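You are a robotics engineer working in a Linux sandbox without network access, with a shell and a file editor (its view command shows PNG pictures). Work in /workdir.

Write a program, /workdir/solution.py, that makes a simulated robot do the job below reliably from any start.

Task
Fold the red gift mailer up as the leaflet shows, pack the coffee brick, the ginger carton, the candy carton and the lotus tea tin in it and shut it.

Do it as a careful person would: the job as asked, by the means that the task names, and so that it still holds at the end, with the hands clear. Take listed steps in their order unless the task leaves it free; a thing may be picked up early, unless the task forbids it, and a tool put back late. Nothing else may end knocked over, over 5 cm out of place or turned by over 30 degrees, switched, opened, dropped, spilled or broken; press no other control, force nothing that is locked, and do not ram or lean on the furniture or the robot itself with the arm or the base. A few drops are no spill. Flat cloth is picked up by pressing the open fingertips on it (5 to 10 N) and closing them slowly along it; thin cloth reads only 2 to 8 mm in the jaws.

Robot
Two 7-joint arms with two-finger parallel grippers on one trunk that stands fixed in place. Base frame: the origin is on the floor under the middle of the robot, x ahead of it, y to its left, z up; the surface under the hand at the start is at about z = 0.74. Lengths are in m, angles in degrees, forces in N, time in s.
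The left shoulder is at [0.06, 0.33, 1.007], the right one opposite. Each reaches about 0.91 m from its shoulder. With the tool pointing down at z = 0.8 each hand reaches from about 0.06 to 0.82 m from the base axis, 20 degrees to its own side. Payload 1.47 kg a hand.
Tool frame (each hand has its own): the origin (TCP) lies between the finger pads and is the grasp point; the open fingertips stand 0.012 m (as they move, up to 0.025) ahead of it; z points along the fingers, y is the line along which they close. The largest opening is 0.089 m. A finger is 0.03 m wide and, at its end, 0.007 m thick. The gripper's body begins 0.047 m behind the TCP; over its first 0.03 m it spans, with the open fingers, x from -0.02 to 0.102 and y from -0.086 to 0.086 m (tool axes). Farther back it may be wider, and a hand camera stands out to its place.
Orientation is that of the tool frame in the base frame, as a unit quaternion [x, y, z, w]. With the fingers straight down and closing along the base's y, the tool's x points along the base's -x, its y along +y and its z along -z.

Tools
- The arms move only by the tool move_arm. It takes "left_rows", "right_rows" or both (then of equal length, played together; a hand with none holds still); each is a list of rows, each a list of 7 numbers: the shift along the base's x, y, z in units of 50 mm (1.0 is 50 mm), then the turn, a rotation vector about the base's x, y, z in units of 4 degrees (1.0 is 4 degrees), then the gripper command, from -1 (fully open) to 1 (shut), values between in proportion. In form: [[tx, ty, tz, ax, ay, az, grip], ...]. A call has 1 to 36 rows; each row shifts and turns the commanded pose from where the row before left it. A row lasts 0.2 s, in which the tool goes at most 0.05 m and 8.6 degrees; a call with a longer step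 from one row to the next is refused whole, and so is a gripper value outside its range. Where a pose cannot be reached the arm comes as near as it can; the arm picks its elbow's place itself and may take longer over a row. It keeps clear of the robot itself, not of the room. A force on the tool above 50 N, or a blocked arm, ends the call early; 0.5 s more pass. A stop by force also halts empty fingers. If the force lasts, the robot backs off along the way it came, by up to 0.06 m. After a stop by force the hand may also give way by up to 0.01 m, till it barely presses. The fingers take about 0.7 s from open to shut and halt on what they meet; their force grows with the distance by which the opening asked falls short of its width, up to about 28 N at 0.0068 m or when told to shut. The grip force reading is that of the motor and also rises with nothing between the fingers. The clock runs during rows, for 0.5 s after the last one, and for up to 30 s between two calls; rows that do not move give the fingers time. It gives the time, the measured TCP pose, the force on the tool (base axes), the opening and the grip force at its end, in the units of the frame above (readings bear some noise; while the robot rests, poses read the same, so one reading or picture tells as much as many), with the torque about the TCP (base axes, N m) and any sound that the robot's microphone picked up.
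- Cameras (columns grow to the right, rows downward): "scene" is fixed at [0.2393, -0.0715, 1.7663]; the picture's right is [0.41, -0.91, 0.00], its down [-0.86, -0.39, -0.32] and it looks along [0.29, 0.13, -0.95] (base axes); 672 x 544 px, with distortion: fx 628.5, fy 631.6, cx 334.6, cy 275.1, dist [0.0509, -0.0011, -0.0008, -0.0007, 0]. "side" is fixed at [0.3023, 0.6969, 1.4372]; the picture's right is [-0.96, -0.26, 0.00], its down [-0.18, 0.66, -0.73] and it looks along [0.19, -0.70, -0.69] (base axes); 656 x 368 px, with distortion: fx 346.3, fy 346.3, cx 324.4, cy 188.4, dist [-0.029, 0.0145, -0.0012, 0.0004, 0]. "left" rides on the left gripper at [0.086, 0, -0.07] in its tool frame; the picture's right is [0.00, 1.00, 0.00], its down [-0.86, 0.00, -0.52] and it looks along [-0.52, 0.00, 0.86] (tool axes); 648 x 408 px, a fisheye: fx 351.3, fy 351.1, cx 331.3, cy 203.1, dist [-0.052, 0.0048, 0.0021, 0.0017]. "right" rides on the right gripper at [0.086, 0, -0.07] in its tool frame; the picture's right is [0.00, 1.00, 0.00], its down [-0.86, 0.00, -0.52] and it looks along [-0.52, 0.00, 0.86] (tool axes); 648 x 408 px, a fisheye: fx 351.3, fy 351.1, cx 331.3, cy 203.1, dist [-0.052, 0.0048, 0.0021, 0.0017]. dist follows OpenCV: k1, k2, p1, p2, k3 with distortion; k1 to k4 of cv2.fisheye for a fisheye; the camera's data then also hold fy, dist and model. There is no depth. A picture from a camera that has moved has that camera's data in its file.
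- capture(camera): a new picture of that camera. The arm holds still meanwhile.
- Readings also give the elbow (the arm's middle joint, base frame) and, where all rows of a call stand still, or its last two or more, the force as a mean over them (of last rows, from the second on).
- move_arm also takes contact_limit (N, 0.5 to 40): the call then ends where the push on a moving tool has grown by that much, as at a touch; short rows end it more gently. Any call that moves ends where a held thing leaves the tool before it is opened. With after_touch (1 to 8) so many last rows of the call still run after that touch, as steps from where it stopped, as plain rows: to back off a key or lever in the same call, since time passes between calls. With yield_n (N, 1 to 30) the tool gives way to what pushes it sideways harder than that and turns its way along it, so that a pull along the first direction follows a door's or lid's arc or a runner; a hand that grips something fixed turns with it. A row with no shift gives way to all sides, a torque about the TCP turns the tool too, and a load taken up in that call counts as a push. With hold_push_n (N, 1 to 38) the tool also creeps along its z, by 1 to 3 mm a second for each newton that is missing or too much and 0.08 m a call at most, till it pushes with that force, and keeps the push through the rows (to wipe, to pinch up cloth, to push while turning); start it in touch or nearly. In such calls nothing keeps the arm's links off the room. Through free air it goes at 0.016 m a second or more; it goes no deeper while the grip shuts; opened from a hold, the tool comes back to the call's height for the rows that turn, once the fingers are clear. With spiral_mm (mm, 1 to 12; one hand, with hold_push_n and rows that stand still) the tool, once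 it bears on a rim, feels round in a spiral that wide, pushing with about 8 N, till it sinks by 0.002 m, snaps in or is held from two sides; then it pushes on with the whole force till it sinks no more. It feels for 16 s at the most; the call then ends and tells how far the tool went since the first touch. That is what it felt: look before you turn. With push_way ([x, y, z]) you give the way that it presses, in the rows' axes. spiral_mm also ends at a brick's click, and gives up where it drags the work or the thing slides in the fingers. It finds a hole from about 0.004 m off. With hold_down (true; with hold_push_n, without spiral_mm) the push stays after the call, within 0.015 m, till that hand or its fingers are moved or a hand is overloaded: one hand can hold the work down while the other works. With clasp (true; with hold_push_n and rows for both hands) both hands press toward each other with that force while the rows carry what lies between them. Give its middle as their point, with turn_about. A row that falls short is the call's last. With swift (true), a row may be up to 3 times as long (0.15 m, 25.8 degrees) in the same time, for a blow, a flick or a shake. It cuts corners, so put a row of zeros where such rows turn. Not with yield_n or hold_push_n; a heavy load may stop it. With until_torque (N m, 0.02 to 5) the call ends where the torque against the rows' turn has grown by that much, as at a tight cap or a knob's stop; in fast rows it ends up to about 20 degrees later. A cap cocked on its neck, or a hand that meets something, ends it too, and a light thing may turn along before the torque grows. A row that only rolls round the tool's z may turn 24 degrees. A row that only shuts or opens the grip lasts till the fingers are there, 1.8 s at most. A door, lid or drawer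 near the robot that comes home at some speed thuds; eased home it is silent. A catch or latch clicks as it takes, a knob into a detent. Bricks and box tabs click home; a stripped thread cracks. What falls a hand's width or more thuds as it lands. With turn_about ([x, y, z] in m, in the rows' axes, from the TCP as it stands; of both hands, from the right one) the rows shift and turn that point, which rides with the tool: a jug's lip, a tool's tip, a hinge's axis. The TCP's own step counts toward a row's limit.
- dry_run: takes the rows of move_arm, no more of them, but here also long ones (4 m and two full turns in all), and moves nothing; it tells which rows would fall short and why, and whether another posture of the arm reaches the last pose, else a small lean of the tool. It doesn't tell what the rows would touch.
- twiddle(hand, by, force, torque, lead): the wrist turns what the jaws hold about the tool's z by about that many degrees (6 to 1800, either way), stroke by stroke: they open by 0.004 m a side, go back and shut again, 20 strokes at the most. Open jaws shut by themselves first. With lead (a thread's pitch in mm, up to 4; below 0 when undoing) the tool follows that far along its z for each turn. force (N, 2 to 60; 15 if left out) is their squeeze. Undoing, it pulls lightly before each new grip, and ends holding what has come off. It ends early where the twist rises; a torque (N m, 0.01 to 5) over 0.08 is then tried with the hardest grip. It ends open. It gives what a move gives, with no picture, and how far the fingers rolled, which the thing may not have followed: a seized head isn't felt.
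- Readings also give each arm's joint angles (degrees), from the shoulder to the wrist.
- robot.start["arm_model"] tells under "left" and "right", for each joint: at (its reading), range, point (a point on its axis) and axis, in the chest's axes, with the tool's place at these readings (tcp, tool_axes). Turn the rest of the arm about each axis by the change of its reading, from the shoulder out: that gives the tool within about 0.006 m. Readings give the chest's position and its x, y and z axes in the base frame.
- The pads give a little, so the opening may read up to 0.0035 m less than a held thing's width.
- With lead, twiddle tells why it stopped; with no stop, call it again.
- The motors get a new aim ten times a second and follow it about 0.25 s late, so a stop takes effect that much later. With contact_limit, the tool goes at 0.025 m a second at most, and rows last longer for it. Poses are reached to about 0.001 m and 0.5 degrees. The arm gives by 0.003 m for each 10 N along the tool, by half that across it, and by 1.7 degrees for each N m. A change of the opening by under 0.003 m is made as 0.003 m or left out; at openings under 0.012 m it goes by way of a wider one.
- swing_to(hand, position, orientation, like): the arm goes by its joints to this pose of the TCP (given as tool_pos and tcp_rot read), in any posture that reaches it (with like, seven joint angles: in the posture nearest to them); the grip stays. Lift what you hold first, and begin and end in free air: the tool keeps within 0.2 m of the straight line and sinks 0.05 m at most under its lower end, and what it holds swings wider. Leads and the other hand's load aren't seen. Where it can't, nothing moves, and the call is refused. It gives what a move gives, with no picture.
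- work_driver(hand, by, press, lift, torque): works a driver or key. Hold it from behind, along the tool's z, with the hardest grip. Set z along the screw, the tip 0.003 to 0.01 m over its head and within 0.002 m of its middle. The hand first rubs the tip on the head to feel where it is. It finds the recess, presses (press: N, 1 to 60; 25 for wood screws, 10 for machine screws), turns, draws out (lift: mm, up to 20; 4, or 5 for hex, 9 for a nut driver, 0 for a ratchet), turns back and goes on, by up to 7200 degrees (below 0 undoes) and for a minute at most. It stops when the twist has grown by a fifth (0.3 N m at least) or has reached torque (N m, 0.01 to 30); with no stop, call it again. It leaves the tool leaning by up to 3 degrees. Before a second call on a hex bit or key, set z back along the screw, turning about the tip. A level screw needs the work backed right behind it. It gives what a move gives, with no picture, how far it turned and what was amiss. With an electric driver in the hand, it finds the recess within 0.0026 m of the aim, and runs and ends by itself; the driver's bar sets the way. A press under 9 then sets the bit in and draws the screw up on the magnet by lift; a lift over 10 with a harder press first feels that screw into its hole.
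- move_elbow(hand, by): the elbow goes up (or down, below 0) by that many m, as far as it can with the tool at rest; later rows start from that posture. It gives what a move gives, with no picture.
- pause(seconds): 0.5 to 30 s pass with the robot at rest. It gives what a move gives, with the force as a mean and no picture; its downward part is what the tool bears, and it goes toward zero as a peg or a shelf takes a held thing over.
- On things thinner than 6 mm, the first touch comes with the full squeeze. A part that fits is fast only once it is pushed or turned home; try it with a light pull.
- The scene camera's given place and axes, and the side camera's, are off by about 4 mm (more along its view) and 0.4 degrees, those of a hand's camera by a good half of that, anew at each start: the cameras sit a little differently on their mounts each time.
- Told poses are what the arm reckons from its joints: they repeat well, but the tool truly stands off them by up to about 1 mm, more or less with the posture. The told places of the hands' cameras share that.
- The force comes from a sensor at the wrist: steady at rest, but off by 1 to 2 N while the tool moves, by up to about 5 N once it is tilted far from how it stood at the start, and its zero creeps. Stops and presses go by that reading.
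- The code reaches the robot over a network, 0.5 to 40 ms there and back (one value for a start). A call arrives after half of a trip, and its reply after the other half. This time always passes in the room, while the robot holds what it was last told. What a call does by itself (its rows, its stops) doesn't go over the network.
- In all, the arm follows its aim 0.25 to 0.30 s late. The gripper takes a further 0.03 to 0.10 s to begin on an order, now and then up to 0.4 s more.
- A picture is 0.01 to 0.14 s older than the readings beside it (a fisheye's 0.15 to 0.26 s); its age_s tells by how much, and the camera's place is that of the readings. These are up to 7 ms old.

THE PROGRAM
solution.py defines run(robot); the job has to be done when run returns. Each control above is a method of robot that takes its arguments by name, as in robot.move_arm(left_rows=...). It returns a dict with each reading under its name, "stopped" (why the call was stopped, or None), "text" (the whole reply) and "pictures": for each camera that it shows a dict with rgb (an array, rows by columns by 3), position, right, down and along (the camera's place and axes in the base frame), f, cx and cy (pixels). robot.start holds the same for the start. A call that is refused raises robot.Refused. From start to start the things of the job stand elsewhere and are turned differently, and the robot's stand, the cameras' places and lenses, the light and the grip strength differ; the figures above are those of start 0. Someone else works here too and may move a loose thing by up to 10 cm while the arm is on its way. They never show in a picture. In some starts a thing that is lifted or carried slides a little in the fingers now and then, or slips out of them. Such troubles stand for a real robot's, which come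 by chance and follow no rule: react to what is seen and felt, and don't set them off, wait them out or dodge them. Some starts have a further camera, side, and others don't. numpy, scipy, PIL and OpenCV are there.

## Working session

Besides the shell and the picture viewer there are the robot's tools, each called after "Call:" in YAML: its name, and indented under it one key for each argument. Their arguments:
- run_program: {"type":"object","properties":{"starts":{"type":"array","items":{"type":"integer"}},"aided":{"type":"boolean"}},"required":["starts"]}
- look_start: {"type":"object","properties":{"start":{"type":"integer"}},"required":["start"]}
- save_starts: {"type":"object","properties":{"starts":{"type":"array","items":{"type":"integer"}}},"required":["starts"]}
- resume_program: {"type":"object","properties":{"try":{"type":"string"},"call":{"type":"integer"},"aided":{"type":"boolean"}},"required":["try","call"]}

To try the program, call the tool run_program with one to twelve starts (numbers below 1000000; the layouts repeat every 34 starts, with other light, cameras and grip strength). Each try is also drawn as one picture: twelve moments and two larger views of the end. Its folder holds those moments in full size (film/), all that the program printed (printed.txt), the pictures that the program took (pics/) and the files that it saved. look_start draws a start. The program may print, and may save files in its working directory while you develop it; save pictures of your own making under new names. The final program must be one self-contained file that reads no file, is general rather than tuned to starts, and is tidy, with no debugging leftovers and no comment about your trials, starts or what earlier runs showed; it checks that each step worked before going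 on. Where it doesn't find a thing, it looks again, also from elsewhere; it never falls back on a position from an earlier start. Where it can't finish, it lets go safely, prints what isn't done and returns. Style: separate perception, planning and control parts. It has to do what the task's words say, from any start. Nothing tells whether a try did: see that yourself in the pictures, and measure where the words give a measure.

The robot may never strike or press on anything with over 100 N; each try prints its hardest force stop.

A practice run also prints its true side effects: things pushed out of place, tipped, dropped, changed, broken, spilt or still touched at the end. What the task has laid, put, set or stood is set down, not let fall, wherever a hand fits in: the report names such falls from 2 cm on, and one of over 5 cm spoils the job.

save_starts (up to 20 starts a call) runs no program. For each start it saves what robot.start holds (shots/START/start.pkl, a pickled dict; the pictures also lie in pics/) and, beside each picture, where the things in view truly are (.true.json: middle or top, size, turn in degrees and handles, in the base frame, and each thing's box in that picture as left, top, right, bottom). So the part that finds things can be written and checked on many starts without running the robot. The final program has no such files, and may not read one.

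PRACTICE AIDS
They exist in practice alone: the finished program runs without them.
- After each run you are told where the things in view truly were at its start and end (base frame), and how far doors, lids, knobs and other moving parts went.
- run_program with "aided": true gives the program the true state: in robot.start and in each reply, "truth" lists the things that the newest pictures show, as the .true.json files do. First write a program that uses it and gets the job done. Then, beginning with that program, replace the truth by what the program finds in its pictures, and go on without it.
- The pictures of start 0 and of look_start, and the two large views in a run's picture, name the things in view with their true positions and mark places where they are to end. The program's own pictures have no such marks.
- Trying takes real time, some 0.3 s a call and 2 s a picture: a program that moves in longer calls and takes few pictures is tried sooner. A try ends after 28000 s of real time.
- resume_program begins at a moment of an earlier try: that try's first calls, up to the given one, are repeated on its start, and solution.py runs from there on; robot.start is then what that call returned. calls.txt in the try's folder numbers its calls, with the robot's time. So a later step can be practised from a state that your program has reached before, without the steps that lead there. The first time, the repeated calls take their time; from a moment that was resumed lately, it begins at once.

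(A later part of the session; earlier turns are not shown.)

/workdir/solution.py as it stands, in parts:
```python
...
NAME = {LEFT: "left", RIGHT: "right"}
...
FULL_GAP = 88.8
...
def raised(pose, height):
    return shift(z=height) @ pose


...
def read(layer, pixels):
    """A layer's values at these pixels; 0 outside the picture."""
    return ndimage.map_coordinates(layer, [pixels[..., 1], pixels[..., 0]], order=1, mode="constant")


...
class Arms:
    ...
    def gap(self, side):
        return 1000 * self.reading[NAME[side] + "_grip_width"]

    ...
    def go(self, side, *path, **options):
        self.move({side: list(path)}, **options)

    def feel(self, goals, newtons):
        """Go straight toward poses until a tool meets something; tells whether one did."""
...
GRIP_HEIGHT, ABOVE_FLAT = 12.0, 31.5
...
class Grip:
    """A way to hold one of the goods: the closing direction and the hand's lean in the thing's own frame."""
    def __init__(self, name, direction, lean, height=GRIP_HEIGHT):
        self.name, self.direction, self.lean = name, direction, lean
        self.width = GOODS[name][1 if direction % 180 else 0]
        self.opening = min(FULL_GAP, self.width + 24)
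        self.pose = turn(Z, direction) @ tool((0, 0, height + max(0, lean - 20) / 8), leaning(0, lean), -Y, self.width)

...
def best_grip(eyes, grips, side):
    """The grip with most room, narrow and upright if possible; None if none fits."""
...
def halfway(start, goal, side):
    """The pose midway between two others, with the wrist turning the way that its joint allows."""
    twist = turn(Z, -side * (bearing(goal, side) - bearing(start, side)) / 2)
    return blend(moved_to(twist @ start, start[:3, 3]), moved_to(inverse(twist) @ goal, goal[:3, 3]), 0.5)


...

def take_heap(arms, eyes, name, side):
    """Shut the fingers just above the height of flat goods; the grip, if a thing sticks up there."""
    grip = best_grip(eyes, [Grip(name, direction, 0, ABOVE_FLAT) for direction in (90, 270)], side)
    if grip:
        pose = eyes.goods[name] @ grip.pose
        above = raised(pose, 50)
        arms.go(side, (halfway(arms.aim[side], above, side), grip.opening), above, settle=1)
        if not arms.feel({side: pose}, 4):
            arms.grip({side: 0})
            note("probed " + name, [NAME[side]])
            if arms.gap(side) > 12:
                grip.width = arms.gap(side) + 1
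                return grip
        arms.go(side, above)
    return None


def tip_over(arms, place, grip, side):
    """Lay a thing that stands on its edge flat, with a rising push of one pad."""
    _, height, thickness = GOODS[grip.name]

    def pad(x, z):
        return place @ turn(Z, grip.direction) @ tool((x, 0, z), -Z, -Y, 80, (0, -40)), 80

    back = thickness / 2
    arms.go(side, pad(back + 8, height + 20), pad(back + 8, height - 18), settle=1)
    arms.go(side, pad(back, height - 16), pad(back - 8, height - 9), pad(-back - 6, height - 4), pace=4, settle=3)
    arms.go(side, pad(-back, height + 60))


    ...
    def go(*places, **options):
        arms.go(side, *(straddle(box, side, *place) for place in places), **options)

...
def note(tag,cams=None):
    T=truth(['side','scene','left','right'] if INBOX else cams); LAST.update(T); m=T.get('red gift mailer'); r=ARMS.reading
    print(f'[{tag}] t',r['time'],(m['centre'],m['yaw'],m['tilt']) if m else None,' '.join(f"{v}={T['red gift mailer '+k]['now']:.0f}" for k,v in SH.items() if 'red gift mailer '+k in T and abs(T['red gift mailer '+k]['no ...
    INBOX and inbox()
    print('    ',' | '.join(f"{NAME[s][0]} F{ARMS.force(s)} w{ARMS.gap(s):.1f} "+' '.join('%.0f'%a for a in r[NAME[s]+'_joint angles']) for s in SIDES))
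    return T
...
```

```bash
cd /workdir && cat solution.py | sed -n '/^def main/,$p'; grep -v '^     ' runs/070_start54/log.txt | cut -c1-200 | sed -n 1,140p
```

```text
def main(arms):
    restore('065_start54/s4')
    def state(tag):
        T=truth(['side','scene','left','right']); log(tag,' | '.join('%s %s %s/%s'%(n[:3],T[n]['centre'],T[n]['yaw'],T[n]['tilt']) for n in GOODS if n in T))
    def ready(side):
        gate = eyes.mailer.box @ tool((side * 300, -60, 160), -Z, side * -0.5 * X - Y)
        arms.go(side, halfway(arms.aim[side], gate, side)); arms.stand({side: gate})
    def edge(name,dirs,xy,brg):
        side=side_of(eyes.goods[name]); ready(side)
        g=take(arms,eyes,[Grip(name,d,-25) for d in dirs],side)
        if g is None: log('no grip',name); return
        p=raised(arms.aim[side],42); c0=apply(eyes.goods[name],(0,0,GOODS[name][2]/2+42)); c=np.array([*xy,c0[2]])
        q=shift(*(c-c0))@turn(Z,-side*(brg-bearing(p,side)),c0)@p
        ax=q[:3,1]*np.sign((turn(q[:3,1],10,c)@q)[2,0]-q[2,0])
        arms.go(side,p,halfway(p,q,side),q,*[turn(ax,a,c)@q for a in (20,40,60,78)],settle=1)
        arms.feel({side:raised(arms.aim[side],-45)},2); arms.grip({side:g.opening}); arms.go(side,backed(arms.aim[side],60),pace=15); arms.go(side,raised(arms.aim[side],120))
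        eyes.goods[name]=on_table(xy[0]+30,xy[1]-20,0)
        state('staged '+name); ready(side)
        recover(arms,eyes,name,side); state('recovered '+name); ready(side)
    def stack(name,other):
        side=side_of(eyes.goods[name]); ready(side)
        g=take(arms,eyes,any_grips(name),side)
        p=raised(arms.aim[side],42); q=moved_to(p,(*(eyes.goods[other][:2,3]+(8,10)),p[2,3]))
        arms.go(side,p,q,settle=1); arms.grip({side:g.opening}); arms.go(side,raised(q,90))
        eyes.goods[name]=on_table(*q[:2,3],0); state('stacked '+name)
        recover(arms,eyes,name,side); state('recovered '+name); ready(side)
    state('start')
    for f,a in ((edge,('lotus tea tin',range(0,360,30),(470,-430),110)),(edge,('candy carton',(0,180),(590,-330),120)),(stack,('ginger carton','coffee brick')),(stack,('coffee brick','ginger carton'))):
        try: f(*a)
        except Trouble as e: log('TROUBLE',e); arms.withdraw()
    job(4,8)
start cof [0.49, 0.42, 0.753] -90.0/0 | gin [0.718, 0.335, 0.752] 178.0/0 | can [0.575, -0.314, 0.751] -90.0/0 | lot [0.693, -0.305, 0.753] 27.0/0
   see lotus tea tin [ 694.4 -305.7   -0. ] err [ 1.4 -0.7  0. ] n 34 0.97 like 0.55
[gripped lotus tea tin] t 548.6 ([0.534, -0.001, 0.741], -90.0, 0) B=89 Ro=90 Rt=89 Ri=90 Lo=90 Lt=90 Li=90
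   >> 555.8 stopped in row 10 (right hand): the force on the tool changed by as much as was asked; the commanded pose now lies on the row's line, as far along as the tool got
staged lotus tea tin cof [0.49, 0.42, 0.753] -90.0/0 | gin [0.718, 0.335, 0.752] 178.0/0 | can [0.575, -0.314, 0.751] -90.0/0 | lot [0.474, -0.433, 0.765] -21.0/88
   heap lotus tea tin 343 [ 474.6 -434.1  775. ] {'name': 'lotus tea tin', 'centre': [0.474, -0.433, 0.765], 'size': [0.05, 0.05, 0.026], 'yaw': -21.0, 'tilt': 88, 'foot_top_z': [0.734, 0.796]}
   heap lotus tea tin 295 [ 474.5 -433.1  775. ] {'name': 'lotus tea tin', 'centre': [0.474, -0.433, 0.765], 'size': [0.05, 0.05, 0.026], 'yaw': -21.0, 'tilt': 88, 'foot_top_z': [0.734, 0.796]}
[probed lotus tea tin] t 576.5 ([0.534, -0.001, 0.741], -90.0, 0) F=89 L=-11 Ro=90 Rt=89 Ri=90 Lo=90 Lt=90 Li=90
   >> 583.1 stopped in row 4 (right hand): the force on the tool changed by as much as was asked; the commanded pose now lies on the row's line, as far along as the tool got
set down at [-0.5  0.   0.9] [-0.2  0.  -0.2]
   heap lotus tea tin 476 [ 493.8 -456.8  775. ] {'name': 'lotus tea tin', 'centre': [0.493, -0.466, 0.753], 'size': [0.05, 0.05, 0.026], 'yaw': -150.0, 'tilt': 0, 'foot_top_z': [0.74, 0.766]}
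   heap lotus tea tin 436 [ 493.9 -464.8  775. ] {'name': 'lotus tea tin', 'centre': [0.493, -0.466, 0.753], 'size': [0.05, 0.05, 0.026], 'yaw': -150.0, 'tilt': 0, 'foot_top_z': [0.74, 0.766]}
[probed lotus tea tin] t 604.0 ([0.534, -0.001, 0.741], -90.0, 0) F=89 B=89 L=-11 Ro=90 Rt=89 Lo=90 Lt=90 Li=90
   see lotus tea tin [ 494.9 -468.4    0. ] err [ 1.9 -2.4  0. ] n 27 0.61 like 0.89
recovered lotus tea tin cof [0.49, 0.42, 0.753] -90.0/0 | gin [0.718, 0.335, 0.752] 178.0/0 | can [0.575, -0.314, 0.751] -90.0/0 | lot [0.493, -0.466, 0.753] -150.0/0
   see candy carton [ 576.8 -315.2  -90.1] err [ 1.8 -1.2 -0.1] n 44 0.96 like 0.91
[gripped candy carton] t 621.8 ([0.534, -0.001, 0.741], -90.0, 0) L=-11 Ro=90 Rt=89 Ri=90 Lo=90 Lt=90 Li=90
   >> 631.0 stopped in row 11 (right hand): the force on the tool changed by as much as was asked; the commanded pose now lies on the row's line, as far along as the tool got
staged candy carton cof [0.49, 0.42, 0.753] -90.0/0 | gin [0.718, 0.335, 0.752] 178.0/0 | can [0.588, -0.333, 0.76] 150.0/90 | lot [0.493, -0.466, 0.753] -150.0/0
   heap candy carton 531 [ 590.4 -332.4  775. ] {'name': 'candy carton', 'centre': [0.588, -0.333, 0.76], 'size': [0.074, 0.04, 0.022], 'yaw': 150.0, 'tilt': 90, 'foot_top_z': [0.74, 0.78]}
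   heap candy carton 463 [ 588. -335.  775.] {'name': 'candy carton', 'centre': [0.588, -0.333, 0.76], 'size': [0.074, 0.04, 0.022], 'yaw': 150.0, 'tilt': 90, 'foot_top_z': [0.74, 0.78]}
[probed candy carton] t 650.5 ([0.534, -0.001, 0.741], -90.0, 0) L=-11 Ro=90 Rt=89 Ri=90 Lo=90 Lt=90 Li=90
   >> 654.8 stopped in row 5 (right hand): the force on the tool changed by as much as was asked; the commanded pose now lies on the row's line, as far along as the tool got
set down at [ 0.3  0.4 -0.8] [ 0.3  0.  -0.3]
   heap candy carton 713 [ 622.  -327.2  775. ] {'name': 'candy carton', 'centre': [0.624, -0.333, 0.751], 'size': [0.074, 0.04, 0.022], 'yaw': 90.0, 'tilt': 0, 'foot_top_z': [0.74, 0.762]}
   heap candy carton 673 [ 624.3 -332.5  775. ] {'name': 'candy carton', 'centre': [0.624, -0.333, 0.751], 'size': [0.074, 0.04, 0.022], 'yaw': 90.0, 'tilt': 0, 'foot_top_z': [0.74, 0.762]}
[probed candy carton] t 675.9 ([0.534, -0.001, 0.741], -90.0, 0) L=-11 Ro=90 Rt=89 Ri=90 Lo=90 Lt=90 Li=90
   see candy carton [ 625.9 -333.5  -89.7] err [ 1.9 -0.5  0.3] n 29 0.63 like 1.00
recovered candy carton cof [0.49, 0.42, 0.753] -90.0/0 | gin [0.718, 0.335, 0.752] 178.0/0 | can [0.624, -0.333, 0.751] 90.0/0 | lot [0.493, -0.466, 0.753] -150.0/0
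   see ginger carton [721.5 336.9  -0.5] err [3.5 1.9 1.5] n 29 0.72 like 1.00
[gripped ginger carton] t 693.5 ([0.534, -0.001, 0.741], -90.0, 0) Ro=90 Rt=89 Ri=90 Lo=90 Lt=90 Li=90 lf=90 lb=90
stacked ginger carton cof [0.49, 0.42, 0.753] -90.0/0 | gin [0.496, 0.428, 0.778] -178.0/0 | can [0.624, -0.333, 0.751] 90.0/0 | lot [0.493, -0.466, 0.753] -150.0/0
   heap ginger carton 567 [510.3 431.1 775. ] {'name': 'ginger carton', 'centre': [0.496, 0.428, 0.778], 'size': [0.07, 0.044, 0.024], 'yaw': -178.0, 'tilt': 0, 'foot_top_z': [0.766, 0.79]}
   heap ginger carton 549 [507.6 432.1 775. ] {'name': 'ginger carton', 'centre': [0.496, 0.428, 0.778], 'size': [0.07, 0.044, 0.024], 'yaw': -178.0, 'tilt': 0, 'foot_top_z': [0.766, 0.79]}
   >> 708.4 stopped in row 11 (left hand): the force on the tool changed by as much as was asked; the commanded pose now lies on the row's line, as far along as the tool got
   see ginger carton [510.4 424.5   2.7] err [14.4 -3.5  0.7] n 12 1.00 like 0.92
recovered ginger carton cof [0.49, 0.42, 0.753] -90.0/0 | gin [0.496, 0.428, 0.778] -178.0/0 | can [0.624, -0.333, 0.751] 90.0/0 | lot [0.493, -0.466, 0.753] -150.0/0
   see coffee brick [491.8 420.7  90.2] err [1.8 0.7 0.2] n 33 0.97 like 0.28
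[gripped coffee brick] t 725.3 ([0.534, -0.001, 0.741], -90.0, 0) L=-11 Ro=90 Rt=89 Ri=90 Lo=90 Lt=90 Li=90 lb=90
stacked coffee brick cof [0.511, 0.43, 0.753] -82.0/0 | gin [0.52, 0.434, 0.778] -166.0/0 | can [0.624, -0.333, 0.751] 90.0/0 | lot [0.493, -0.466, 0.753] -150.0/0
   heap coffee brick 543 [394.3 362.5 775. ] {'name': 'coffee brick', 'centre': [0.511, 0.43, 0.753], 'size': [0.078, 0.048, 0.026], 'yaw': -82.0, 'tilt': 0, 'foot_top_z': [0.74, 0.766]}
   heap coffee brick 377 [495.6 401.9 775. ] {'name': 'coffee brick', 'centre': [0.511, 0.43, 0.753], 'size': [0.078, 0.048, 0.026], 'yaw': -82.0, 'tilt': 0, 'foot_top_z': [0.74, 0.766]}
   >> 739.5 stopped in row 12 (left hand): the force on the tool changed by as much as was asked; the commanded pose now lies on the row's line, as far along as the tool got
   see coffee brick [511.5 429.5 -82.3] err [ 0.5 -0.5 -0.3] n 35 0.85 like 0.40
   see coffee brick [511.5 429.9 -82.1] err [ 0.5 -0.1 -0.1] n 59 0.81 like 0.40
recovered coffee brick cof [0.511, 0.43, 0.753] -82.0/0 | gin [0.52, 0.434, 0.778] -166.0/0 | can [0.624, -0.333, 0.751] 90.0/0 | lot [0.493, -0.466, 0.753] -150.0/0
   see coffee brick [513.  430.9 -82.7] err [ 2.   0.9 -0.7] n 38 1.00 like 0.25
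[gripped coffee brick] t 759.2 ([0.534, -0.001, 0.741], -90.0, 0) L=-11 Ro=90 Rt=89 Ri=90 Lo=90 Lt=90 Li=90 lb=90
   slide [-0.6  0.3  0.4 -1. ] 16 0.9411764705882353
   inhand coffee brick [ 0.9 -2.5 -1. ] yaw 0 tilt 0
   see mailer [537.4  -1.2 -90.3] err [ 3.4 -0.2 -0.3] L=-10(?) n 257 0.85
   >> 768.0 stopped in row 10 (left hand): the force on the tool changed by as much as was asked; the commanded pose now lies on the row's line, as far along as the tool got
set down at [-0.6 -0.4 -1.1] [ 0.4 -0.2  0.7]
[put coffee brick] t 774.7 ([0.534, 0.0, 0.741], -90.0, 0) F=89 B=89 L=-11 Lo=90 Lt=90 Li=90 lb=90
   inbox cof [-34. -24.  16.] 0/0 | gin [-37. -15.  41.] -83/0
   packed coffee brick red 0.00 like 0.35
KEPT s5 778.0
   see candy carton [ 623.8 -334.3  -89.5] err [-0.2 -1.3  0.5] n 31 0.76 like 0.98
[gripped candy carton] t 788.0 ([0.534, 0.0, 0.741], -90.0, 0) Ro=90 Rt=89 Ri=90 Lo=90 Lt=90 Li=90 rf=90 rb=90
   >> 790.2 stopped in row 8 (right hand): the held thing left the tool; the commanded pose is now the measured one
   heap candy carton 750 [ 552.9 -292.9  775. ] {'name': 'candy carton', 'centre': [0.555, -0.302, 0.751], 'size': [0.074, 0.04, 0.022], 'yaw': 91.0, 'tilt': 0, 'foot_top_z': [0.74, 0.762]}
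   heap candy carton 699 [ 555.8 -301.3  775. ] {'name': 'candy carton', 'centre': [0.555, -0.302, 0.751], 'size': [0.074, 0.04, 0.022], 'yaw': 91.0, 'tilt': 0, 'foot_top_z': [0.74, 0.762]}
[probed candy carton] t 802.0 ([0.534, 0.0, 0.741], -90.0, 0) Ro=90 Rt=89 Ri=90 Lo=90 Lt=90 Li=90 rf=90 rb=90
   see candy carton [ 556.3 -304.   -89.4] err [ 1.3 -2.  -0.4] n 38 0.83 like 0.99
   see candy carton [ 555.2 -303.2  -88.4] err [ 0.2 -1.2  0.6] n 33 0.72 like 0.97
[gripped candy carton] t 818.2 ([0.534, 0.0, 0.741], -90.0, 0) Ro=90 Rt=89 Ri=90 Lo=90 Lt=90 Li=90 rf=90 rb=90
   slide [-0.7 -0.1  0.5  0.3] 15 0.7142857142857143
   inhand candy carton [-0.7 -0.6 -0.1] yaw 0 tilt 0
   see mailer [536.5  -0.7 -90.6] err [ 2.5 -0.7 -0.6] L=-11(?) n 368 0.85
   >> 826.5 stopped in row 10 (right hand): the force on the tool changed by as much as was asked; the commanded pose now lies on the row's line, as far along as the tool got
set down at [-0.3  0.9 -0.2] [ 0.4  0.2 -0.2]
[put candy carton] t 831.9 ([0.534, 0.0, 0.741], -90.0, 0) F=89 B=89 L=-11 Ro=90 Rt=89 Ri=90 Lt=90
   inbox cof [-34. -24.  16.] 0/0 | gin [-37. -15.  41.] -83/0 | can [ 48. -15.  14.] -1/0
   packed candy carton red 0.00 like 0.98
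KEPT s6 835.2
   see ginger carton [510.4 424.5   2.7] err [ -8.6 387.5  -4.3] n 0 0.00 like 0.00
   heap ginger carton 0 None {'name': 'ginger carton', 'centre': [0.519, 0.037, 0.781], 'size': [0.07, 0.044, 0.024], 'yaw': -173.0, 'tilt': 0, 'foot_top_z': [0.769, 0.793]}
   see ginger carton [549.9  11.3  -0.7] err [ 30.9 -25.7  -7.7] n 22 0.71 like 1.00
   heap ginger carton 531 [537.6  45.1 775. ] {'name': 'ginger carton', 'centre': [0.519, 0.037, 0.781], 'size': [0.07, 0.044, 0.024], 'yaw': -173.0, 'tilt': 0, 'foot_top_z': [0.769, 0.793]}
   heap ginger carton 446 [536.8  44.8 775. ] {'name': 'ginger carton', 'centre': [0.519, 0.037, 0.781], 'size': [0.07, 0.044, 0.024], 'yaw': -173.0, 'tilt': 0, 'foot_top_z': [0.769, 0.793]}
   see ginger carton [537.1  41.5   8.2] err [18.1  4.5  1.2] n 12 1.00 like 0.89
Trouble: no grip fits the ginger carton
[trouble] t 862.9 ([0.534, 0.0, 0.741], -90.0, 0) F=89 L=-11 Rt=89 Lo=90 Lt=90 Li=90 lf=90
   see mailer [536.6  -0.1 -90.4] err [ 2.6 -0.1 -0.4] F=88(?) B=90(?) L=-11(?) n 454 0.86
KEPT s7 880.6
   see lotus tea tin [ 494.4 -467.5    0. ] err [ 1.4 -1.5  0. ] n 36 0.90 like 0.54
[gripped lotus tea tin] t 890.6 ([0.534, 0.0, 0.741], -90.0, 0) F=89 B=89 L=-11 Ro=90 Lo=90 Lt=90 Li=90 rf=90
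   slide [ 0.7 -1.1  0.3  0.4] 15 0.8823529411764706
   inhand lotus tea tin [-0.7  1.8  0.2] yaw 29 tilt 0
   see mailer [536.1  -0.7 -90.5] err [ 2.1 -0.7 -0.5] L=-11(?) n 396 0.90
   >> 899.6 stopped in row 7 (right hand): the force on the tool changed by as much as was asked; the commanded pose now lies on the row's line, as far along as the tool got
set down at [ -2.9   0.2 -13.4] [ 0.8 -0.4  0.3]
   >> 902.2 stopped in row 4 (right hand): the force on the tool changed by as much as was asked; the commanded pose now lies on the row's line, as far along as the tool got
set down at [ -3.2  -4.7 -13.3] [ 0.5  0.1 -0.5]
   >> 904.6 stopped in row 4 (right hand): the force on the tool changed by as much as was asked; the commanded pose now lies on the row's line, as far along as the tool got
set down at [ -6.1  -0.3 -13.6] [ 0.2 -0.3 -1.1]
   >> 906.8 stopped in row 2 (right hand): the force on the tool changed by as much as was asked; the commanded pose now lies on the row's line, as far along as the tool got
set down at [ -1.1   0.8 -23.4] [ 0.  -0.2 -0.9]
   >> 909.6 stopped in row 5 (right hand): the force on the tool changed by as much as was asked; the commanded pose now lies on the row's line, as far along as the tool got
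set down at [ -3.4   3.5 -17.4] [ 0.  -0.2 -1.1]
   >> 912.3 stopped in row 5 (right hand): the force on the tool changed by as much as was asked; the commanded pose now lies on the row's line, as far along as the tool got
set down at [ -3.6   0.4 -15.3] [ 0.1  0.  -1.2]
[put lotus tea tin] t 919.0 ([0.531, 0.0, 0.741], -90.0, 0) F=89 B=89 L=-11 Ro=90 Rt=89 Ri=90 Lt=90
   inbox cof [-33. -35.  16.] 0/0 | gin [-42.  -3.  38.] -90/55 | can [ 48. -15.  14.] 0/0 | lot [-51.  38.  30.] 1/68
   packed lotus tea tin red 0.12 like 0.59
KEPT s8 922.3
```

```bash
cd /workdir && cp -r src old/src7 && python - <<'EOF'
p='src/d_goods.py'; s=open(p).read()
a=s.index('def take_heap'); b=s.index('def tip_over')
s=s[:a]+'''def take_heap(arms, eyes, name, side):
    """Shut the fingers just above the height of flat goods; the grip, if a thing sticks up there."""
    for directions in ((90, 270), (0, 180)):
        grip = best_grip(eyes, [Grip(name, direction, 0, ABOVE_FLAT) for direction in directions], side)
        if grip is None:
            continue
        pose = eyes.goods[name] @ grip.pose
        above = raised(pose, 50)
        arms.go(side, (halfway(arms.aim[side], above, side), grip.opening), above, settle=1)
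        blocked = arms.feel({side: pose}, 4)
        if not blocked:
            arms.grip({side: 0})
            note("probed " + name, [NAME[side]])
            if arms.gap(side) > 12:
                grip.width = arms.gap(side) + 1
                return grip
        arms.go(side, above)
        if not blocked:
            break
    return None


'''+s[b:]
s=s.replace("self.opening = min(FULL_GAP, self.width + 24)","self.opening = min(FULL_GAP, self.width + (24 if height < ABOVE_FLAT else 36))")
open(p,'w').write(s)
EOF
python dev/final.py && python -m py_compile solution.py && grep -n "LAST\|note(\|log(" solution.py
```

```text
undefined set() unused {'run'}
lines 1940 longest 142
239:        log = np.log(rgb)
```

Call:
run_program:
  starts: [100,101,102,103,104,105,106,107,108,109]

```text
start 100: the program ran to its end; ended at 584 s after 396 calls; force stops 0; side effects: none; picture: runs/071_start100/film.png
truly, at the start (base frame, m): red gift mailer middle [0.539, -0.064, 0.741], turned -101.0 degrees; coffee brick middle [0.378, 0.238, 0.753], turned -88.0 degrees; red gift mailer inside top [0.543, -0.065, 0.743], turned -101.0 degrees; ginger carton middle [0.496, 0.24, 0.752], turned -21.0 degrees; candy carton middle [0.415, -0.36, 0.751], turned 119.0 degrees; lotus tea tin middle [0.661, -0.337, 0.753], turned 60.0 degrees; red gift mailer left front ear middle [0.477, 0.078, 0.741], turned to -0.0 degrees (shut 90.0, open 0.0); red gift mailer right inner wall middle [0.501, -0.258, 0.741], turned to 0.0 degrees (shut 90.0, open 0.0); red gift mailer right wall top middle [0.507, -0.226, 0.741], turned to 0.0 degrees (shut 90.0, open 0.0); red gift mailer left outer wall middle [0.565, 0.067, 0.741], turned to -0.0 degrees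 (shut 90.0, open 0.0); red gift mailer left wall top middle [0.572, 0.099, 0.741], turned to 0.0 degrees (shut 90.0, open 0.0); red gift mailer left inner wall middle [0.578, 0.131, 0.741], turned to 0.0 degrees (shut 90.0, open 0.0); red gift mailer right outer wall middle [0.514, -0.194, 0.741], turned to -0.0 degrees (shut 90.0, open 0.0); red gift mailer front wall middle [0.451, -0.046, 0.741], turned to 0.0 degrees (shut 90.0, open 0.0); red gift mailer right back ear middle [0.602, -0.205, 0.741], turned to 0.0 degrees (shut 90.0, open 0.0); red gift mailer right front ear middle [0.428, -0.171, 0.741], turned to -0.0 degrees (shut 90.0, open 0.0)
truly, at the end (base frame, m): red gift mailer middle [0.537, 0.004, 0.741], turned -90.0 degrees; coffee brick middle [0.509, 0.04, 0.756], turned -91.0 degrees; red gift mailer inside top [0.541, 0.004, 0.743], turned -90.0 degrees; ginger carton middle [0.565, -0.035, 0.755], turned -91.0 degrees; candy carton middle [0.518, -0.044, 0.754], turned 90.0 degrees; lotus tea tin middle [0.568, 0.05, 0.756], turned 116.0 degrees; red gift mailer right wall top middle [0.536, -0.096, 0.8], turned to 92.3 degrees (shut 90.0, open 0.0); red gift mailer left wall top middle [0.538, 0.104, 0.8], turned to 93.1 degrees (shut 90.0, open 0.0); red gift mailer right front ear middle [0.502, -0.096, 0.77], turned to 89.5 degrees (shut 90.0, open 0.0); red gift mailer left front ear middle [0.504, 0.104, 0.77], turned to 89.5 degrees (shut 90.0, open 0.0); red gift mailer right outer wall middle [0.536, -0.1, 0.771], turned to 89.5 degrees (shut 90.0, open 0.0); red gift mailer left outer wall middle [0.538, 0.107, 0.771], turned to 89.5 degrees (shut 90.0, open 0.0); red gift mailer right lid wing middle [0.536, -0.089, 0.776],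 turned to 88.9 degrees (shut 90.0, open 0.0); red gift mailer left lid wing middle [0.538, 0.096, 0.776], turned to 88.9 degrees (shut 90.0, open 0.0); red gift mailer right inner wall middle [0.536, -0.093, 0.771], turned to 87.1 degrees (shut 90.0, open 0.0); red gift mailer left inner wall middle [0.538, 0.1, 0.771], turned to 86.2 degrees (shut 90.0, open 0.0)
truly, parts that move: red gift mailer left front ear turns from 90 (shut) to 0 (open) degrees: -0 at the start, -6.6 to 156.9 on the way, 89.5 at the end; red gift mailer right inner wall turns from 90 (shut) to 0 (open) degrees: 0 at the start, 0 to 108.1 on the way, 87.1 at the end; red gift mailer right wall top turns from 90 (shut) to 0 (open) degrees: 0 at the start, 0 to 98.2 on the way, 92.3 at the end; red gift mailer left outer wall turns from 90 (shut) to 0 (open) degrees: -0 at the start, -0.2 to 90.4 on the way, 89.5 at the end; red gift mailer left wall top turns from 90 (shut) to 0 (open) degrees: 0 at the start, 0 to 98.2 on the way, 93.1 at the end; red gift mailer left inner wall turns from 90 (shut) to 0 (open) degrees: 0 at the start, 0 to 109.3 on the way, 86.2 at the end; red gift mailer right outer wall turns from 90 (shut) to 0 (open) degrees: -0 at the start, -0 to 90.5 on the way, 89.5 at the end; red gift mailer front wall turns from 90 (shut) to 0 (open) degrees: 0 at the start, 0 to 139.1 on the way, 89.2 at the end
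The mailer is folded, packed and shut.

start 101: the program ran to its end; ended at 625 s after 418 calls; force stops 0; side effects: none; picture: runs/071_start101/film.png
truly, at the start (base frame, m): red gift mailer middle [0.534, 0.026, 0.741], turned 160.0 degrees; coffee brick middle [0.464, 0.255, 0.753], turned -177.0 degrees; red gift mailer inside top [0.532, 0.022, 0.743], turned 160.0 degrees; ginger carton middle [0.567, 0.392, 0.752], turned 93.0 degrees; candy carton middle [0.563, -0.299, 0.751], turned -89.0 degrees; lotus tea tin middle [0.52, -0.408, 0.753], turned -31.0 degrees; red gift mailer right front ear middle [0.445, 0.152, 0.741], turned to -0.0 degrees (shut 90.0, open 0.0); red gift mailer front wall middle [0.564, 0.11, 0.741], turned to 0.0 degrees (shut 90.0, open 0.0); red gift mailer right outer wall middle [0.409, 0.071, 0.741], turned to -0.0 degrees (shut 90.0, open 0.0); red gift mailer tuck flap middle [0.444, -0.222, 0.741], turned to -0.0 degrees (shut 90.0, open 0.0); red gift mailer right wall top middle [0.378, 0.082, 0.741], turned to -0.0 degrees (shut 90.0, open 0.0); red gift mailer lid middle [0.473, -0.142, 0.741], turned to -0.0 degrees (shut 90.0, open 0.0); red gift mailer right inner wall middle [0.347, 0.093, 0.741], turned to -0.0 degrees (shut 90.0, open 0.0); red gift mailer right lid wing middle [0.366, -0.105, 0.741], turned to 0.0 degrees (shut 90.0, open 0.0); red gift mailer left front ear middle [0.683, 0.066, 0.741], turned to -0.0 degrees (shut 90.0, open 0.0); red gift mailer left lid wing middle [0.58, -0.182, 0.741], turned to 0.0 degrees (shut 90.0, open 0.0)
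truly, at the end (base frame, m): red gift mailer middle [0.539, -0.002, 0.741], turned -90.0 degrees; coffee brick middle [0.51, 0.032, 0.756], turned -90.0 degrees; red gift mailer inside top [0.543, -0.002, 0.743], turned -90.0 degrees; ginger carton middle [0.565, -0.041, 0.755], turned 90.0 degrees; candy carton middle [0.52, -0.052, 0.754], turned -91.0 degrees; lotus tea tin middle [0.569, 0.045, 0.756], turned 28.0 degrees; red gift mailer right wall top middle [0.538, -0.102, 0.8], turned to 91.8 degrees (shut 90.0, open 0.0); red gift mailer left wall top middle [0.539, 0.098, 0.8], turned to 92.8 degrees (shut 90.0, open 0.0); red gift mailer left front ear middle [0.505, 0.098, 0.77], turned to 89.5 degrees (shut 90.0, open 0.0); red gift mailer right front ear middle [0.504, -0.102, 0.77], turned to 89.5 degrees (shut 90.0, open 0.0); red gift mailer left outer wall middle [0.539, 0.101, 0.771], turned to 89.5 degrees (shut 90.0, open 0.0); red gift mailer right outer wall middle [0.538, -0.106, 0.771], turned to 89.5 degrees (shut 90.0, open 0.0); red gift mailer left lid wing middle [0.539, 0.09, 0.776], turned to 88.9 degrees (shut 90.0, open 0.0); red gift mailer right lid wing middle [0.538, -0.095, 0.776], turned to 88.9 degrees (shut 90.0, open 0.0); red gift mailer right inner wall middle [0.538, -0.099, 0.771], turned to 87.5 degrees (shut 90.0, open 0.0); red gift mailer left inner wall middle [0.539, 0.094, 0.771], turned to 86.5 degrees (shut 90.0, open 0.0)
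truly, parts that move: red gift mailer right front ear turns from 90 (shut) to 0 (open) degrees: -0 at the start, -29.4 to 155.8 on the way, 89.5 at the end; red gift mailer front wall turns from 90 (shut) to 0 (open) degrees: 0 at the start, 0 to 138.9 on the way, 89.2 at the end; red gift mailer right outer wall turns from 90 (shut) to 0 (open) degrees: -0 at the start, -0 to 90.5 on the way, 89.5 at the end; red gift mailer tuck flap turns from 90 (shut) to 0 (open) degrees: -0 at the start, -0 to 115.7 on the way, 88.5 at the end; red gift mailer right wall top turns from 90 (shut) to 0 (open) degrees: -0 at the start, -0 to 98.1 on the way, 91.8 at the end; red gift mailer lid turns from 90 (shut) to 0 (open) degrees: -0 at the start, -28.2 to 91.1 on the way, 91.1 at the end; red gift mailer right inner wall turns from 90 (shut) to 0 (open) degrees: -0 at the start, -0 to 109.1 on the way, 87.5 at the end; red gift mailer right lid wing turns from 90 (shut) to 0 (open) degrees: 0 at the start, -0.3 to 92.4 on the way, 88.9 at the end
The mailer is folded, packed and shut.

start 102: the program ran to its end; ended at 607 s after 397 calls; force stops 0; side effects: none; picture: runs/071_start102/film.png
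truly, at the start (base frame, m): red gift mailer middle [0.429, 0.037, 0.741], turned -93.0 degrees; coffee brick middle [0.416, 0.361, 0.753], turned -22.0 degrees; red gift mailer inside top [0.433, 0.037, 0.743], turned -93.0 degrees; ginger carton middle [0.571, 0.282, 0.752], turned -132.0 degrees; candy carton middle [0.409, -0.353, 0.751], turned 60.0 degrees; lotus tea tin middle [0.6, -0.232, 0.753], turned 126.0 degrees; red gift mailer left inner wall middle [0.438, 0.235, 0.741], turned to 0.0 degrees (shut 90.0, open 0.0); red gift mailer left wall top middle [0.437, 0.202, 0.741], turned to 0.0 degrees (shut 90.0, open 0.0); red gift mailer left back ear middle [0.524, 0.159, 0.741], turned to 0.0 degrees (shut 90.0, open 0.0); red gift mailer left outer wall middle [0.435, 0.17, 0.741], turned to -0.0 degrees (shut 90.0, open 0.0); red gift mailer left front ear middle [0.346, 0.168, 0.741], turned to -0.0 degrees (shut 90.0, open 0.0); red gift mailer left lid wing middle [0.614, 0.142, 0.741], turned to 0.0 degrees (shut 90.0, open 0.0); red gift mailer back wall middle [0.519, 0.032, 0.741], turned to -0.0 degrees (shut 90.0, open 0.0); red gift mailer right wall top middle [0.421, -0.129, 0.741], turned to 0.0 degrees (shut 90.0, open 0.0); red gift mailer right outer wall middle [0.422, -0.096, 0.741], turned to -0.0 degrees (shut 90.0, open 0.0); red gift mailer right inner wall middle [0.419, -0.161, 0.741], turned to 0.0 degrees (shut 90.0, open 0.0)
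truly, at the end (base frame, m): red gift mailer middle [0.536, 0.002, 0.741], turned -90.0 degrees; coffee brick middle [0.508, 0.038, 0.756], turned -90.0 degrees; red gift mailer inside top [0.54, 0.002, 0.743], turned -90.0 degrees; ginger carton middle [0.566, -0.036, 0.755], turned -90.0 degrees; candy carton middle [0.516, -0.047, 0.754], turned 90.0 degrees; lotus tea tin middle [0.566, 0.052, 0.756], turned 66.0 degrees; red gift mailer right wall top middle [0.536, -0.098, 0.8], turned to 91.8 degrees (shut 90.0, open 0.0); red gift mailer left wall top middle [0.537, 0.102, 0.8], turned to 92.5 degrees (shut 90.0, open 0.0); red gift mailer right front ear middle [0.502, -0.098, 0.77], turned to 89.5 degrees (shut 90.0, open 0.0); red gift mailer left front ear middle [0.503, 0.102, 0.77], turned to 89.5 degrees (shut 90.0, open 0.0); red gift mailer right outer wall middle [0.536, -0.101, 0.771], turned to 89.5 degrees (shut 90.0, open 0.0); red gift mailer right lid wing middle [0.536, -0.09, 0.776], turned to 88.9 degrees (shut 90.0, open 0.0); red gift mailer left outer wall middle [0.537, 0.106, 0.771], turned to 89.5 degrees (shut 90.0, open 0.0); red gift mailer left lid wing middle [0.537, 0.095, 0.776], turned to 88.9 degrees (shut 90.0, open 0.0); red gift mailer right inner wall middle [0.536, -0.094, 0.771], turned to 87.5 degrees (shut 90.0, open 0.0); red gift mailer left inner wall middle [0.537, 0.099, 0.771], turned to 86.9 degrees (shut 90.0, open 0.0)
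truly, parts that move: red gift mailer left inner wall turns from 90 (shut) to 0 (open) degrees: 0 at the start, 0 to 110.3 on the way, 86.9 at the end; red gift mailer left wall top turns from 90 (shut) to 0 (open) degrees: 0 at the start, 0 to 98.1 on the way, 92.5 at the end; red gift mailer left back ear turns from 90 (shut) to 0 (open) degrees: 0 at the start, -1.1 to 153.4 on the way, 89.5 at the end; red gift mailer left outer wall turns from 90 (shut) to 0 (open) degrees: -0 at the start, -0.3 to 90.5 on the way, 89.5 at the end; red gift mailer left front ear turns from 90 (shut) to 0 (open) degrees: -0 at the start, -6.7 to 157.4 on the way, 89.5 at the end; red gift mailer left lid wing turns from 90 (shut) to 0 (open) degrees: 0 at the start, -0.2 to 92.4 on the way, 88.9 at the end; red gift mailer back wall turns from 90 (shut) to 0 (open) degrees: -0 at the start, -0.8 to 105.6 on the way, 91.2 at the end; red gift mailer right wall top turns from 90 (shut) to 0 (open) degrees: 0 at the start, 0 to 98.1 on the way, 91.8 at the end
The mailer is folded, packed and shut.

start 103: the program ran to its end; ended at 584 s after 387 calls; force stops 0; side effects: none; picture: runs/071_start103/film.png
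truly, at the start (base frame, m): red gift mailer middle [0.556, -0.065, 0.741], turned -37.0 degrees; coffee brick middle [0.406, 0.239, 0.753], turned 61.0 degrees; red gift mailer inside top [0.559, -0.062, 0.743], turned -37.0 degrees; ginger carton middle [0.606, 0.298, 0.752], turned 139.0 degrees; candy carton middle [0.613, -0.447, 0.751], turned -74.0 degrees; lotus tea tin middle [0.499, -0.448, 0.753], turned -28.0 degrees; red gift mailer left back ear middle [0.509, 0.082, 0.741], turned to 0.0 degrees (shut 90.0, open 0.0); red gift mailer left lid wing middle [0.574, 0.147, 0.741], turned to 0.0 degrees (shut 90.0, open 0.0); red gift mailer left wall top middle [0.424, 0.035, 0.741], turned to 0.0 degrees (shut 90.0, open 0.0); red gift mailer left outer wall middle [0.45, 0.015, 0.741], turned to -0.0 degrees (shut 90.0, open 0.0); red gift mailer left inner wall middle [0.398, 0.055, 0.741], turned to 0.0 degrees (shut 90.0, open 0.0); red gift mailer back wall middle [0.611, 0.007, 0.741], turned to -0.0 degrees (shut 90.0, open 0.0); red gift mailer lid middle [0.664, 0.077, 0.741], turned to -0.0 degrees (shut 90.0, open 0.0); red gift mailer left front ear middle [0.402, -0.059, 0.741], turned to -0.0 degrees (shut 90.0, open 0.0); red gift mailer tuck flap middle [0.715, 0.145, 0.741], turned to -0.0 degrees (shut 90.0, open 0.0); red gift mailer front wall middle [0.502, -0.137, 0.741], turned to 0.0 degrees (shut 90.0, open 0.0)
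truly, at the end (base frame, m): red gift mailer middle [0.538, -0.002, 0.741], turned -90.0 degrees; coffee brick middle [0.509, 0.033, 0.756], turned 90.0 degrees; red gift mailer inside top [0.542, -0.002, 0.743], turned -90.0 degrees; ginger carton middle [0.569, -0.041, 0.755], turned 90.0 degrees; candy carton middle [0.517, -0.051, 0.754], turned -91.0 degrees; lotus tea tin middle [0.568, 0.046, 0.756], turned 31.0 degrees; red gift mailer right wall top middle [0.538, -0.102, 0.8], turned to 91.6 degrees (shut 90.0, open 0.0); red gift mailer left wall top middle [0.539, 0.099, 0.8], turned to 92.7 degrees (shut 90.0, open 0.0); red gift mailer right front ear middle [0.504, -0.101, 0.77], turned to 89.5 degrees (shut 90.0, open 0.0); red gift mailer left front ear middle [0.505, 0.099, 0.77], turned to 89.5 degrees (shut 90.0, open 0.0); red gift mailer right outer wall middle [0.538, -0.105, 0.771], turned to 89.5 degrees (shut 90.0, open 0.0); red gift mailer left outer wall middle [0.539, 0.102, 0.771], turned to 89.5 degrees (shut 90.0, open 0.0); red gift mailer right lid wing middle [0.538, -0.094, 0.776], turned to 88.9 degrees (shut 90.0, open 0.0); red gift mailer left lid wing middle [0.539, 0.091, 0.776], turned to 88.9 degrees (shut 90.0, open 0.0); red gift mailer right inner wall middle [0.538, -0.098, 0.771], turned to 87.7 degrees (shut 90.0, open 0.0); red gift mailer left inner wall middle [0.539, 0.095, 0.771], turned to 86.6 degrees (shut 90.0, open 0.0)
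truly, parts that move: red gift mailer left back ear turns from 90 (shut) to 0 (open) degrees: 0 at the start, -0.9 to 155.2 on the way, 89.5 at the end; red gift mailer left lid wing turns from 90 (shut) to 0 (open) degrees: 0 at the start, -0.1 to 92.5 on the way, 88.9 at the end; red gift mailer left wall top turns from 90 (shut) to 0 (open) degrees: 0 at the start, 0 to 98.1 on the way, 92.7 at the end; red gift mailer left outer wall turns from 90 (shut) to 0 (open) degrees: -0 at the start, -0 to 90.5 on the way, 89.5 at the end; red gift mailer left inner wall turns from 90 (shut) to 0 (open) degrees: 0 at the start, 0 to 110.2 on the way, 86.6 at the end; red gift mailer back wall turns from 90 (shut) to 0 (open) degrees: -0 at the start, -0.9 to 106.7 on the way, 91.1 at the end; red gift mailer lid turns from 90 (shut) to 0 (open) degrees: -0 at the start, -29.4 to 91.1 on the way, 91.1 at the end; red gift mailer left front ear turns from 90 (shut) to 0 (open) degrees: -0 at the start, -6.3 to 158.5 on the way, 89.5 at the end
The mailer is folded, packed and shut.

start 104: the program ran to its end; ended at 594 s after 385 calls; force stops 0; side effects: none; picture: runs/071_start104/film.png
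truly, at the start (base frame, m): red gift mailer middle [0.421, 0.09, 0.741], turned -66.0 degrees; coffee brick middle [0.532, 0.428, 0.753], turned 90.0 degrees; red gift mailer inside top [0.425, 0.092, 0.743], turned -66.0 degrees; ginger carton middle [0.442, 0.451, 0.752], turned 115.0 degrees; candy carton middle [0.599, -0.217, 0.751], turned 87.0 degrees; lotus tea tin middle [0.512, -0.283, 0.753], turned 152.0 degrees; red gift mailer left back ear middle [0.451, 0.242, 0.741], turned to 0.0 degrees (shut 90.0, open 0.0); red gift mailer left wall top middle [0.355, 0.242, 0.741], turned to 0.0 degrees (shut 90.0, open 0.0); red gift mailer left outer wall middle [0.368, 0.212, 0.741], turned to -0.0 degrees (shut 90.0, open 0.0); red gift mailer left inner wall middle [0.341, 0.272, 0.741], turned to 0.0 degrees (shut 90.0, open 0.0); red gift mailer left lid wing middle [0.54, 0.267, 0.741], turned to 0.0 degrees (shut 90.0, open 0.0); red gift mailer back wall middle [0.504, 0.127, 0.741], turned to -0.0 degrees (shut 90.0, open 0.0); red gift mailer left front ear middle [0.289, 0.171, 0.741], turned to -0.0 degrees (shut 90.0, open 0.0); red gift mailer right front ear middle [0.391, -0.061, 0.741], turned to -0.0 degrees (shut 90.0, open 0.0); red gift mailer lid middle [0.585, 0.162, 0.741], turned to -0.0 degrees (shut 90.0, open 0.0); red gift mailer right wall top middle [0.488, -0.061, 0.741], turned to 0.0 degrees (shut 90.0, open 0.0)
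truly, at the end (base frame, m): red gift mailer middle [0.538, 0.004, 0.741], turned -90.0 degrees; coffee brick middle [0.511, 0.038, 0.756], turned 90.0 degrees; ginger carton middle [0.568, -0.035, 0.755], turned 90.0 degrees; candy carton middle [0.519, -0.045, 0.754], turned 90.0 degrees; lotus tea tin middle [0.567, 0.052, 0.756], turned 91.0 degrees; red gift mailer left wall top middle [0.538, 0.104, 0.8], turned to 92.8 degrees (shut 90.0, open 0.0); red gift mailer right wall top middle [0.538, -0.096, 0.8], turned to 92.2 degrees (shut 90.0, open 0.0); red gift mailer left front ear middle [0.504, 0.104, 0.77], turned to 89.5 degrees (shut 90.0, open 0.0); red gift mailer left outer wall middle [0.538, 0.107, 0.771], turned to 89.5 degrees (shut 90.0, open 0.0); red gift mailer right outer wall middle [0.538, -0.1, 0.771], turned to 89.5 degrees (shut 90.0, open 0.0); red gift mailer left lid wing middle [0.538, 0.096, 0.776], turned to 88.9 degrees (shut 90.0, open 0.0); red gift mailer right lid wing middle [0.538, -0.089, 0.776], turned to 88.9 degrees (shut 90.0, open 0.0); red gift mailer left inner wall middle [0.538, 0.1, 0.771], turned to 86.5 degrees (shut 90.0, open 0.0); red gift mailer right inner wall middle [0.538, -0.093, 0.771], turned to 87.1 degrees (shut 90.0, open 0.0); red gift mailer left back ear middle [0.571, 0.104, 0.769], turned to 89.5 degrees (shut 90.0, open 0.0); red gift mailer right back ear middle [0.571, -0.096, 0.769], turned to 89.5 degrees (shut 90.0, open 0.0)
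truly, parts that move: red gift mailer left back ear turns from 90 (shut) to 0 (open) degrees: 0 at the start, -0.9 to 153.8 on the way, 89.5 at the end; red gift mailer left wall top turns from 90 (shut) to 0 (open) degrees: 0 at the start, 0 to 98.3 on the way, 92.8 at the end; red gift mailer left outer wall turns from 90 (shut) to 0 (open) degrees: -0 at the start, -0.3 to 90.5 on the way, 89.5 at the end; red gift mailer left inner wall turns from 90 (shut) to 0 (open) degrees: 0 at the start, 0 to 110.1 on the way, 86.5 at the end; red gift mailer left lid wing turns from 90 (shut) to 0 (open) degrees: 0 at the start, 0 to 92.7 on the way, 88.9 at the end; red gift mailer back wall turns from 90 (shut) to 0 (open) degrees: -0 at the start, -0.8 to 105.2 on the way, 91.1 at the end; red gift mailer left front ear turns from 90 (shut) to 0 (open) degrees: -0 at the start, -6.7 to 155.7 on the way, 89.5 at the end; red gift mailer right front ear turns from 90 (shut) to 0 (open) degrees: -0 at the start, -29.4 to 156.9 on the way, 89.5 at the end
The mailer is folded, packed and shut.

start 105: the program ran to its end; ended at 698 s after 476 calls; force stops 0; side effects: none; picture: runs/071_start105/film.png
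truly, at the start (base frame, m): red gift mailer middle [0.539, -0.19, 0.741], turned 129.0 degrees; coffee brick middle [0.421, 0.136, 0.753], turned 49.0 degrees; red gift mailer inside top [0.536, -0.192, 0.743], turned 129.0 degrees; ginger carton middle [0.53, 0.198, 0.752], turned 96.0 degrees; candy carton middle [0.464, -0.486, 0.751], turned 3.0 degrees; lotus tea tin middle [0.558, -0.474, 0.753], turned 152.0 degrees; red gift mailer right inner wall middle [0.415, -0.035, 0.741], turned to 0.0 degrees (shut 90.0, open 0.0); red gift mailer right front ear middle [0.529, -0.036, 0.741], turned to -0.0 degrees (shut 90.0, open 0.0); red gift mailer right wall top middle [0.435, -0.06, 0.741], turned to 0.0 degrees (shut 90.0, open 0.0); red gift mailer right outer wall middle [0.456, -0.086, 0.741], turned to -0.0 degrees (shut 90.0, open 0.0); red gift mailer right back ear middle [0.391, -0.146, 0.741], turned to 0.0 degrees (shut 90.0, open 0.0); red gift mailer lid middle [0.4, -0.301, 0.741], turned to -0.0 degrees (shut 90.0, open 0.0); red gift mailer front wall middle [0.609, -0.134, 0.741], turned to 0.0 degrees (shut 90.0, open 0.0); red gift mailer tuck flap middle [0.334, -0.354, 0.741], turned to -0.0 degrees (shut 90.0, open 0.0); red gift mailer back wall middle [0.469, -0.246, 0.741], turned to -0.0 degrees (shut 90.0, open 0.0); red gift mailer right lid wing middle [0.328, -0.213, 0.741], turned to 0.0 degrees (shut 90.0, open 0.0)
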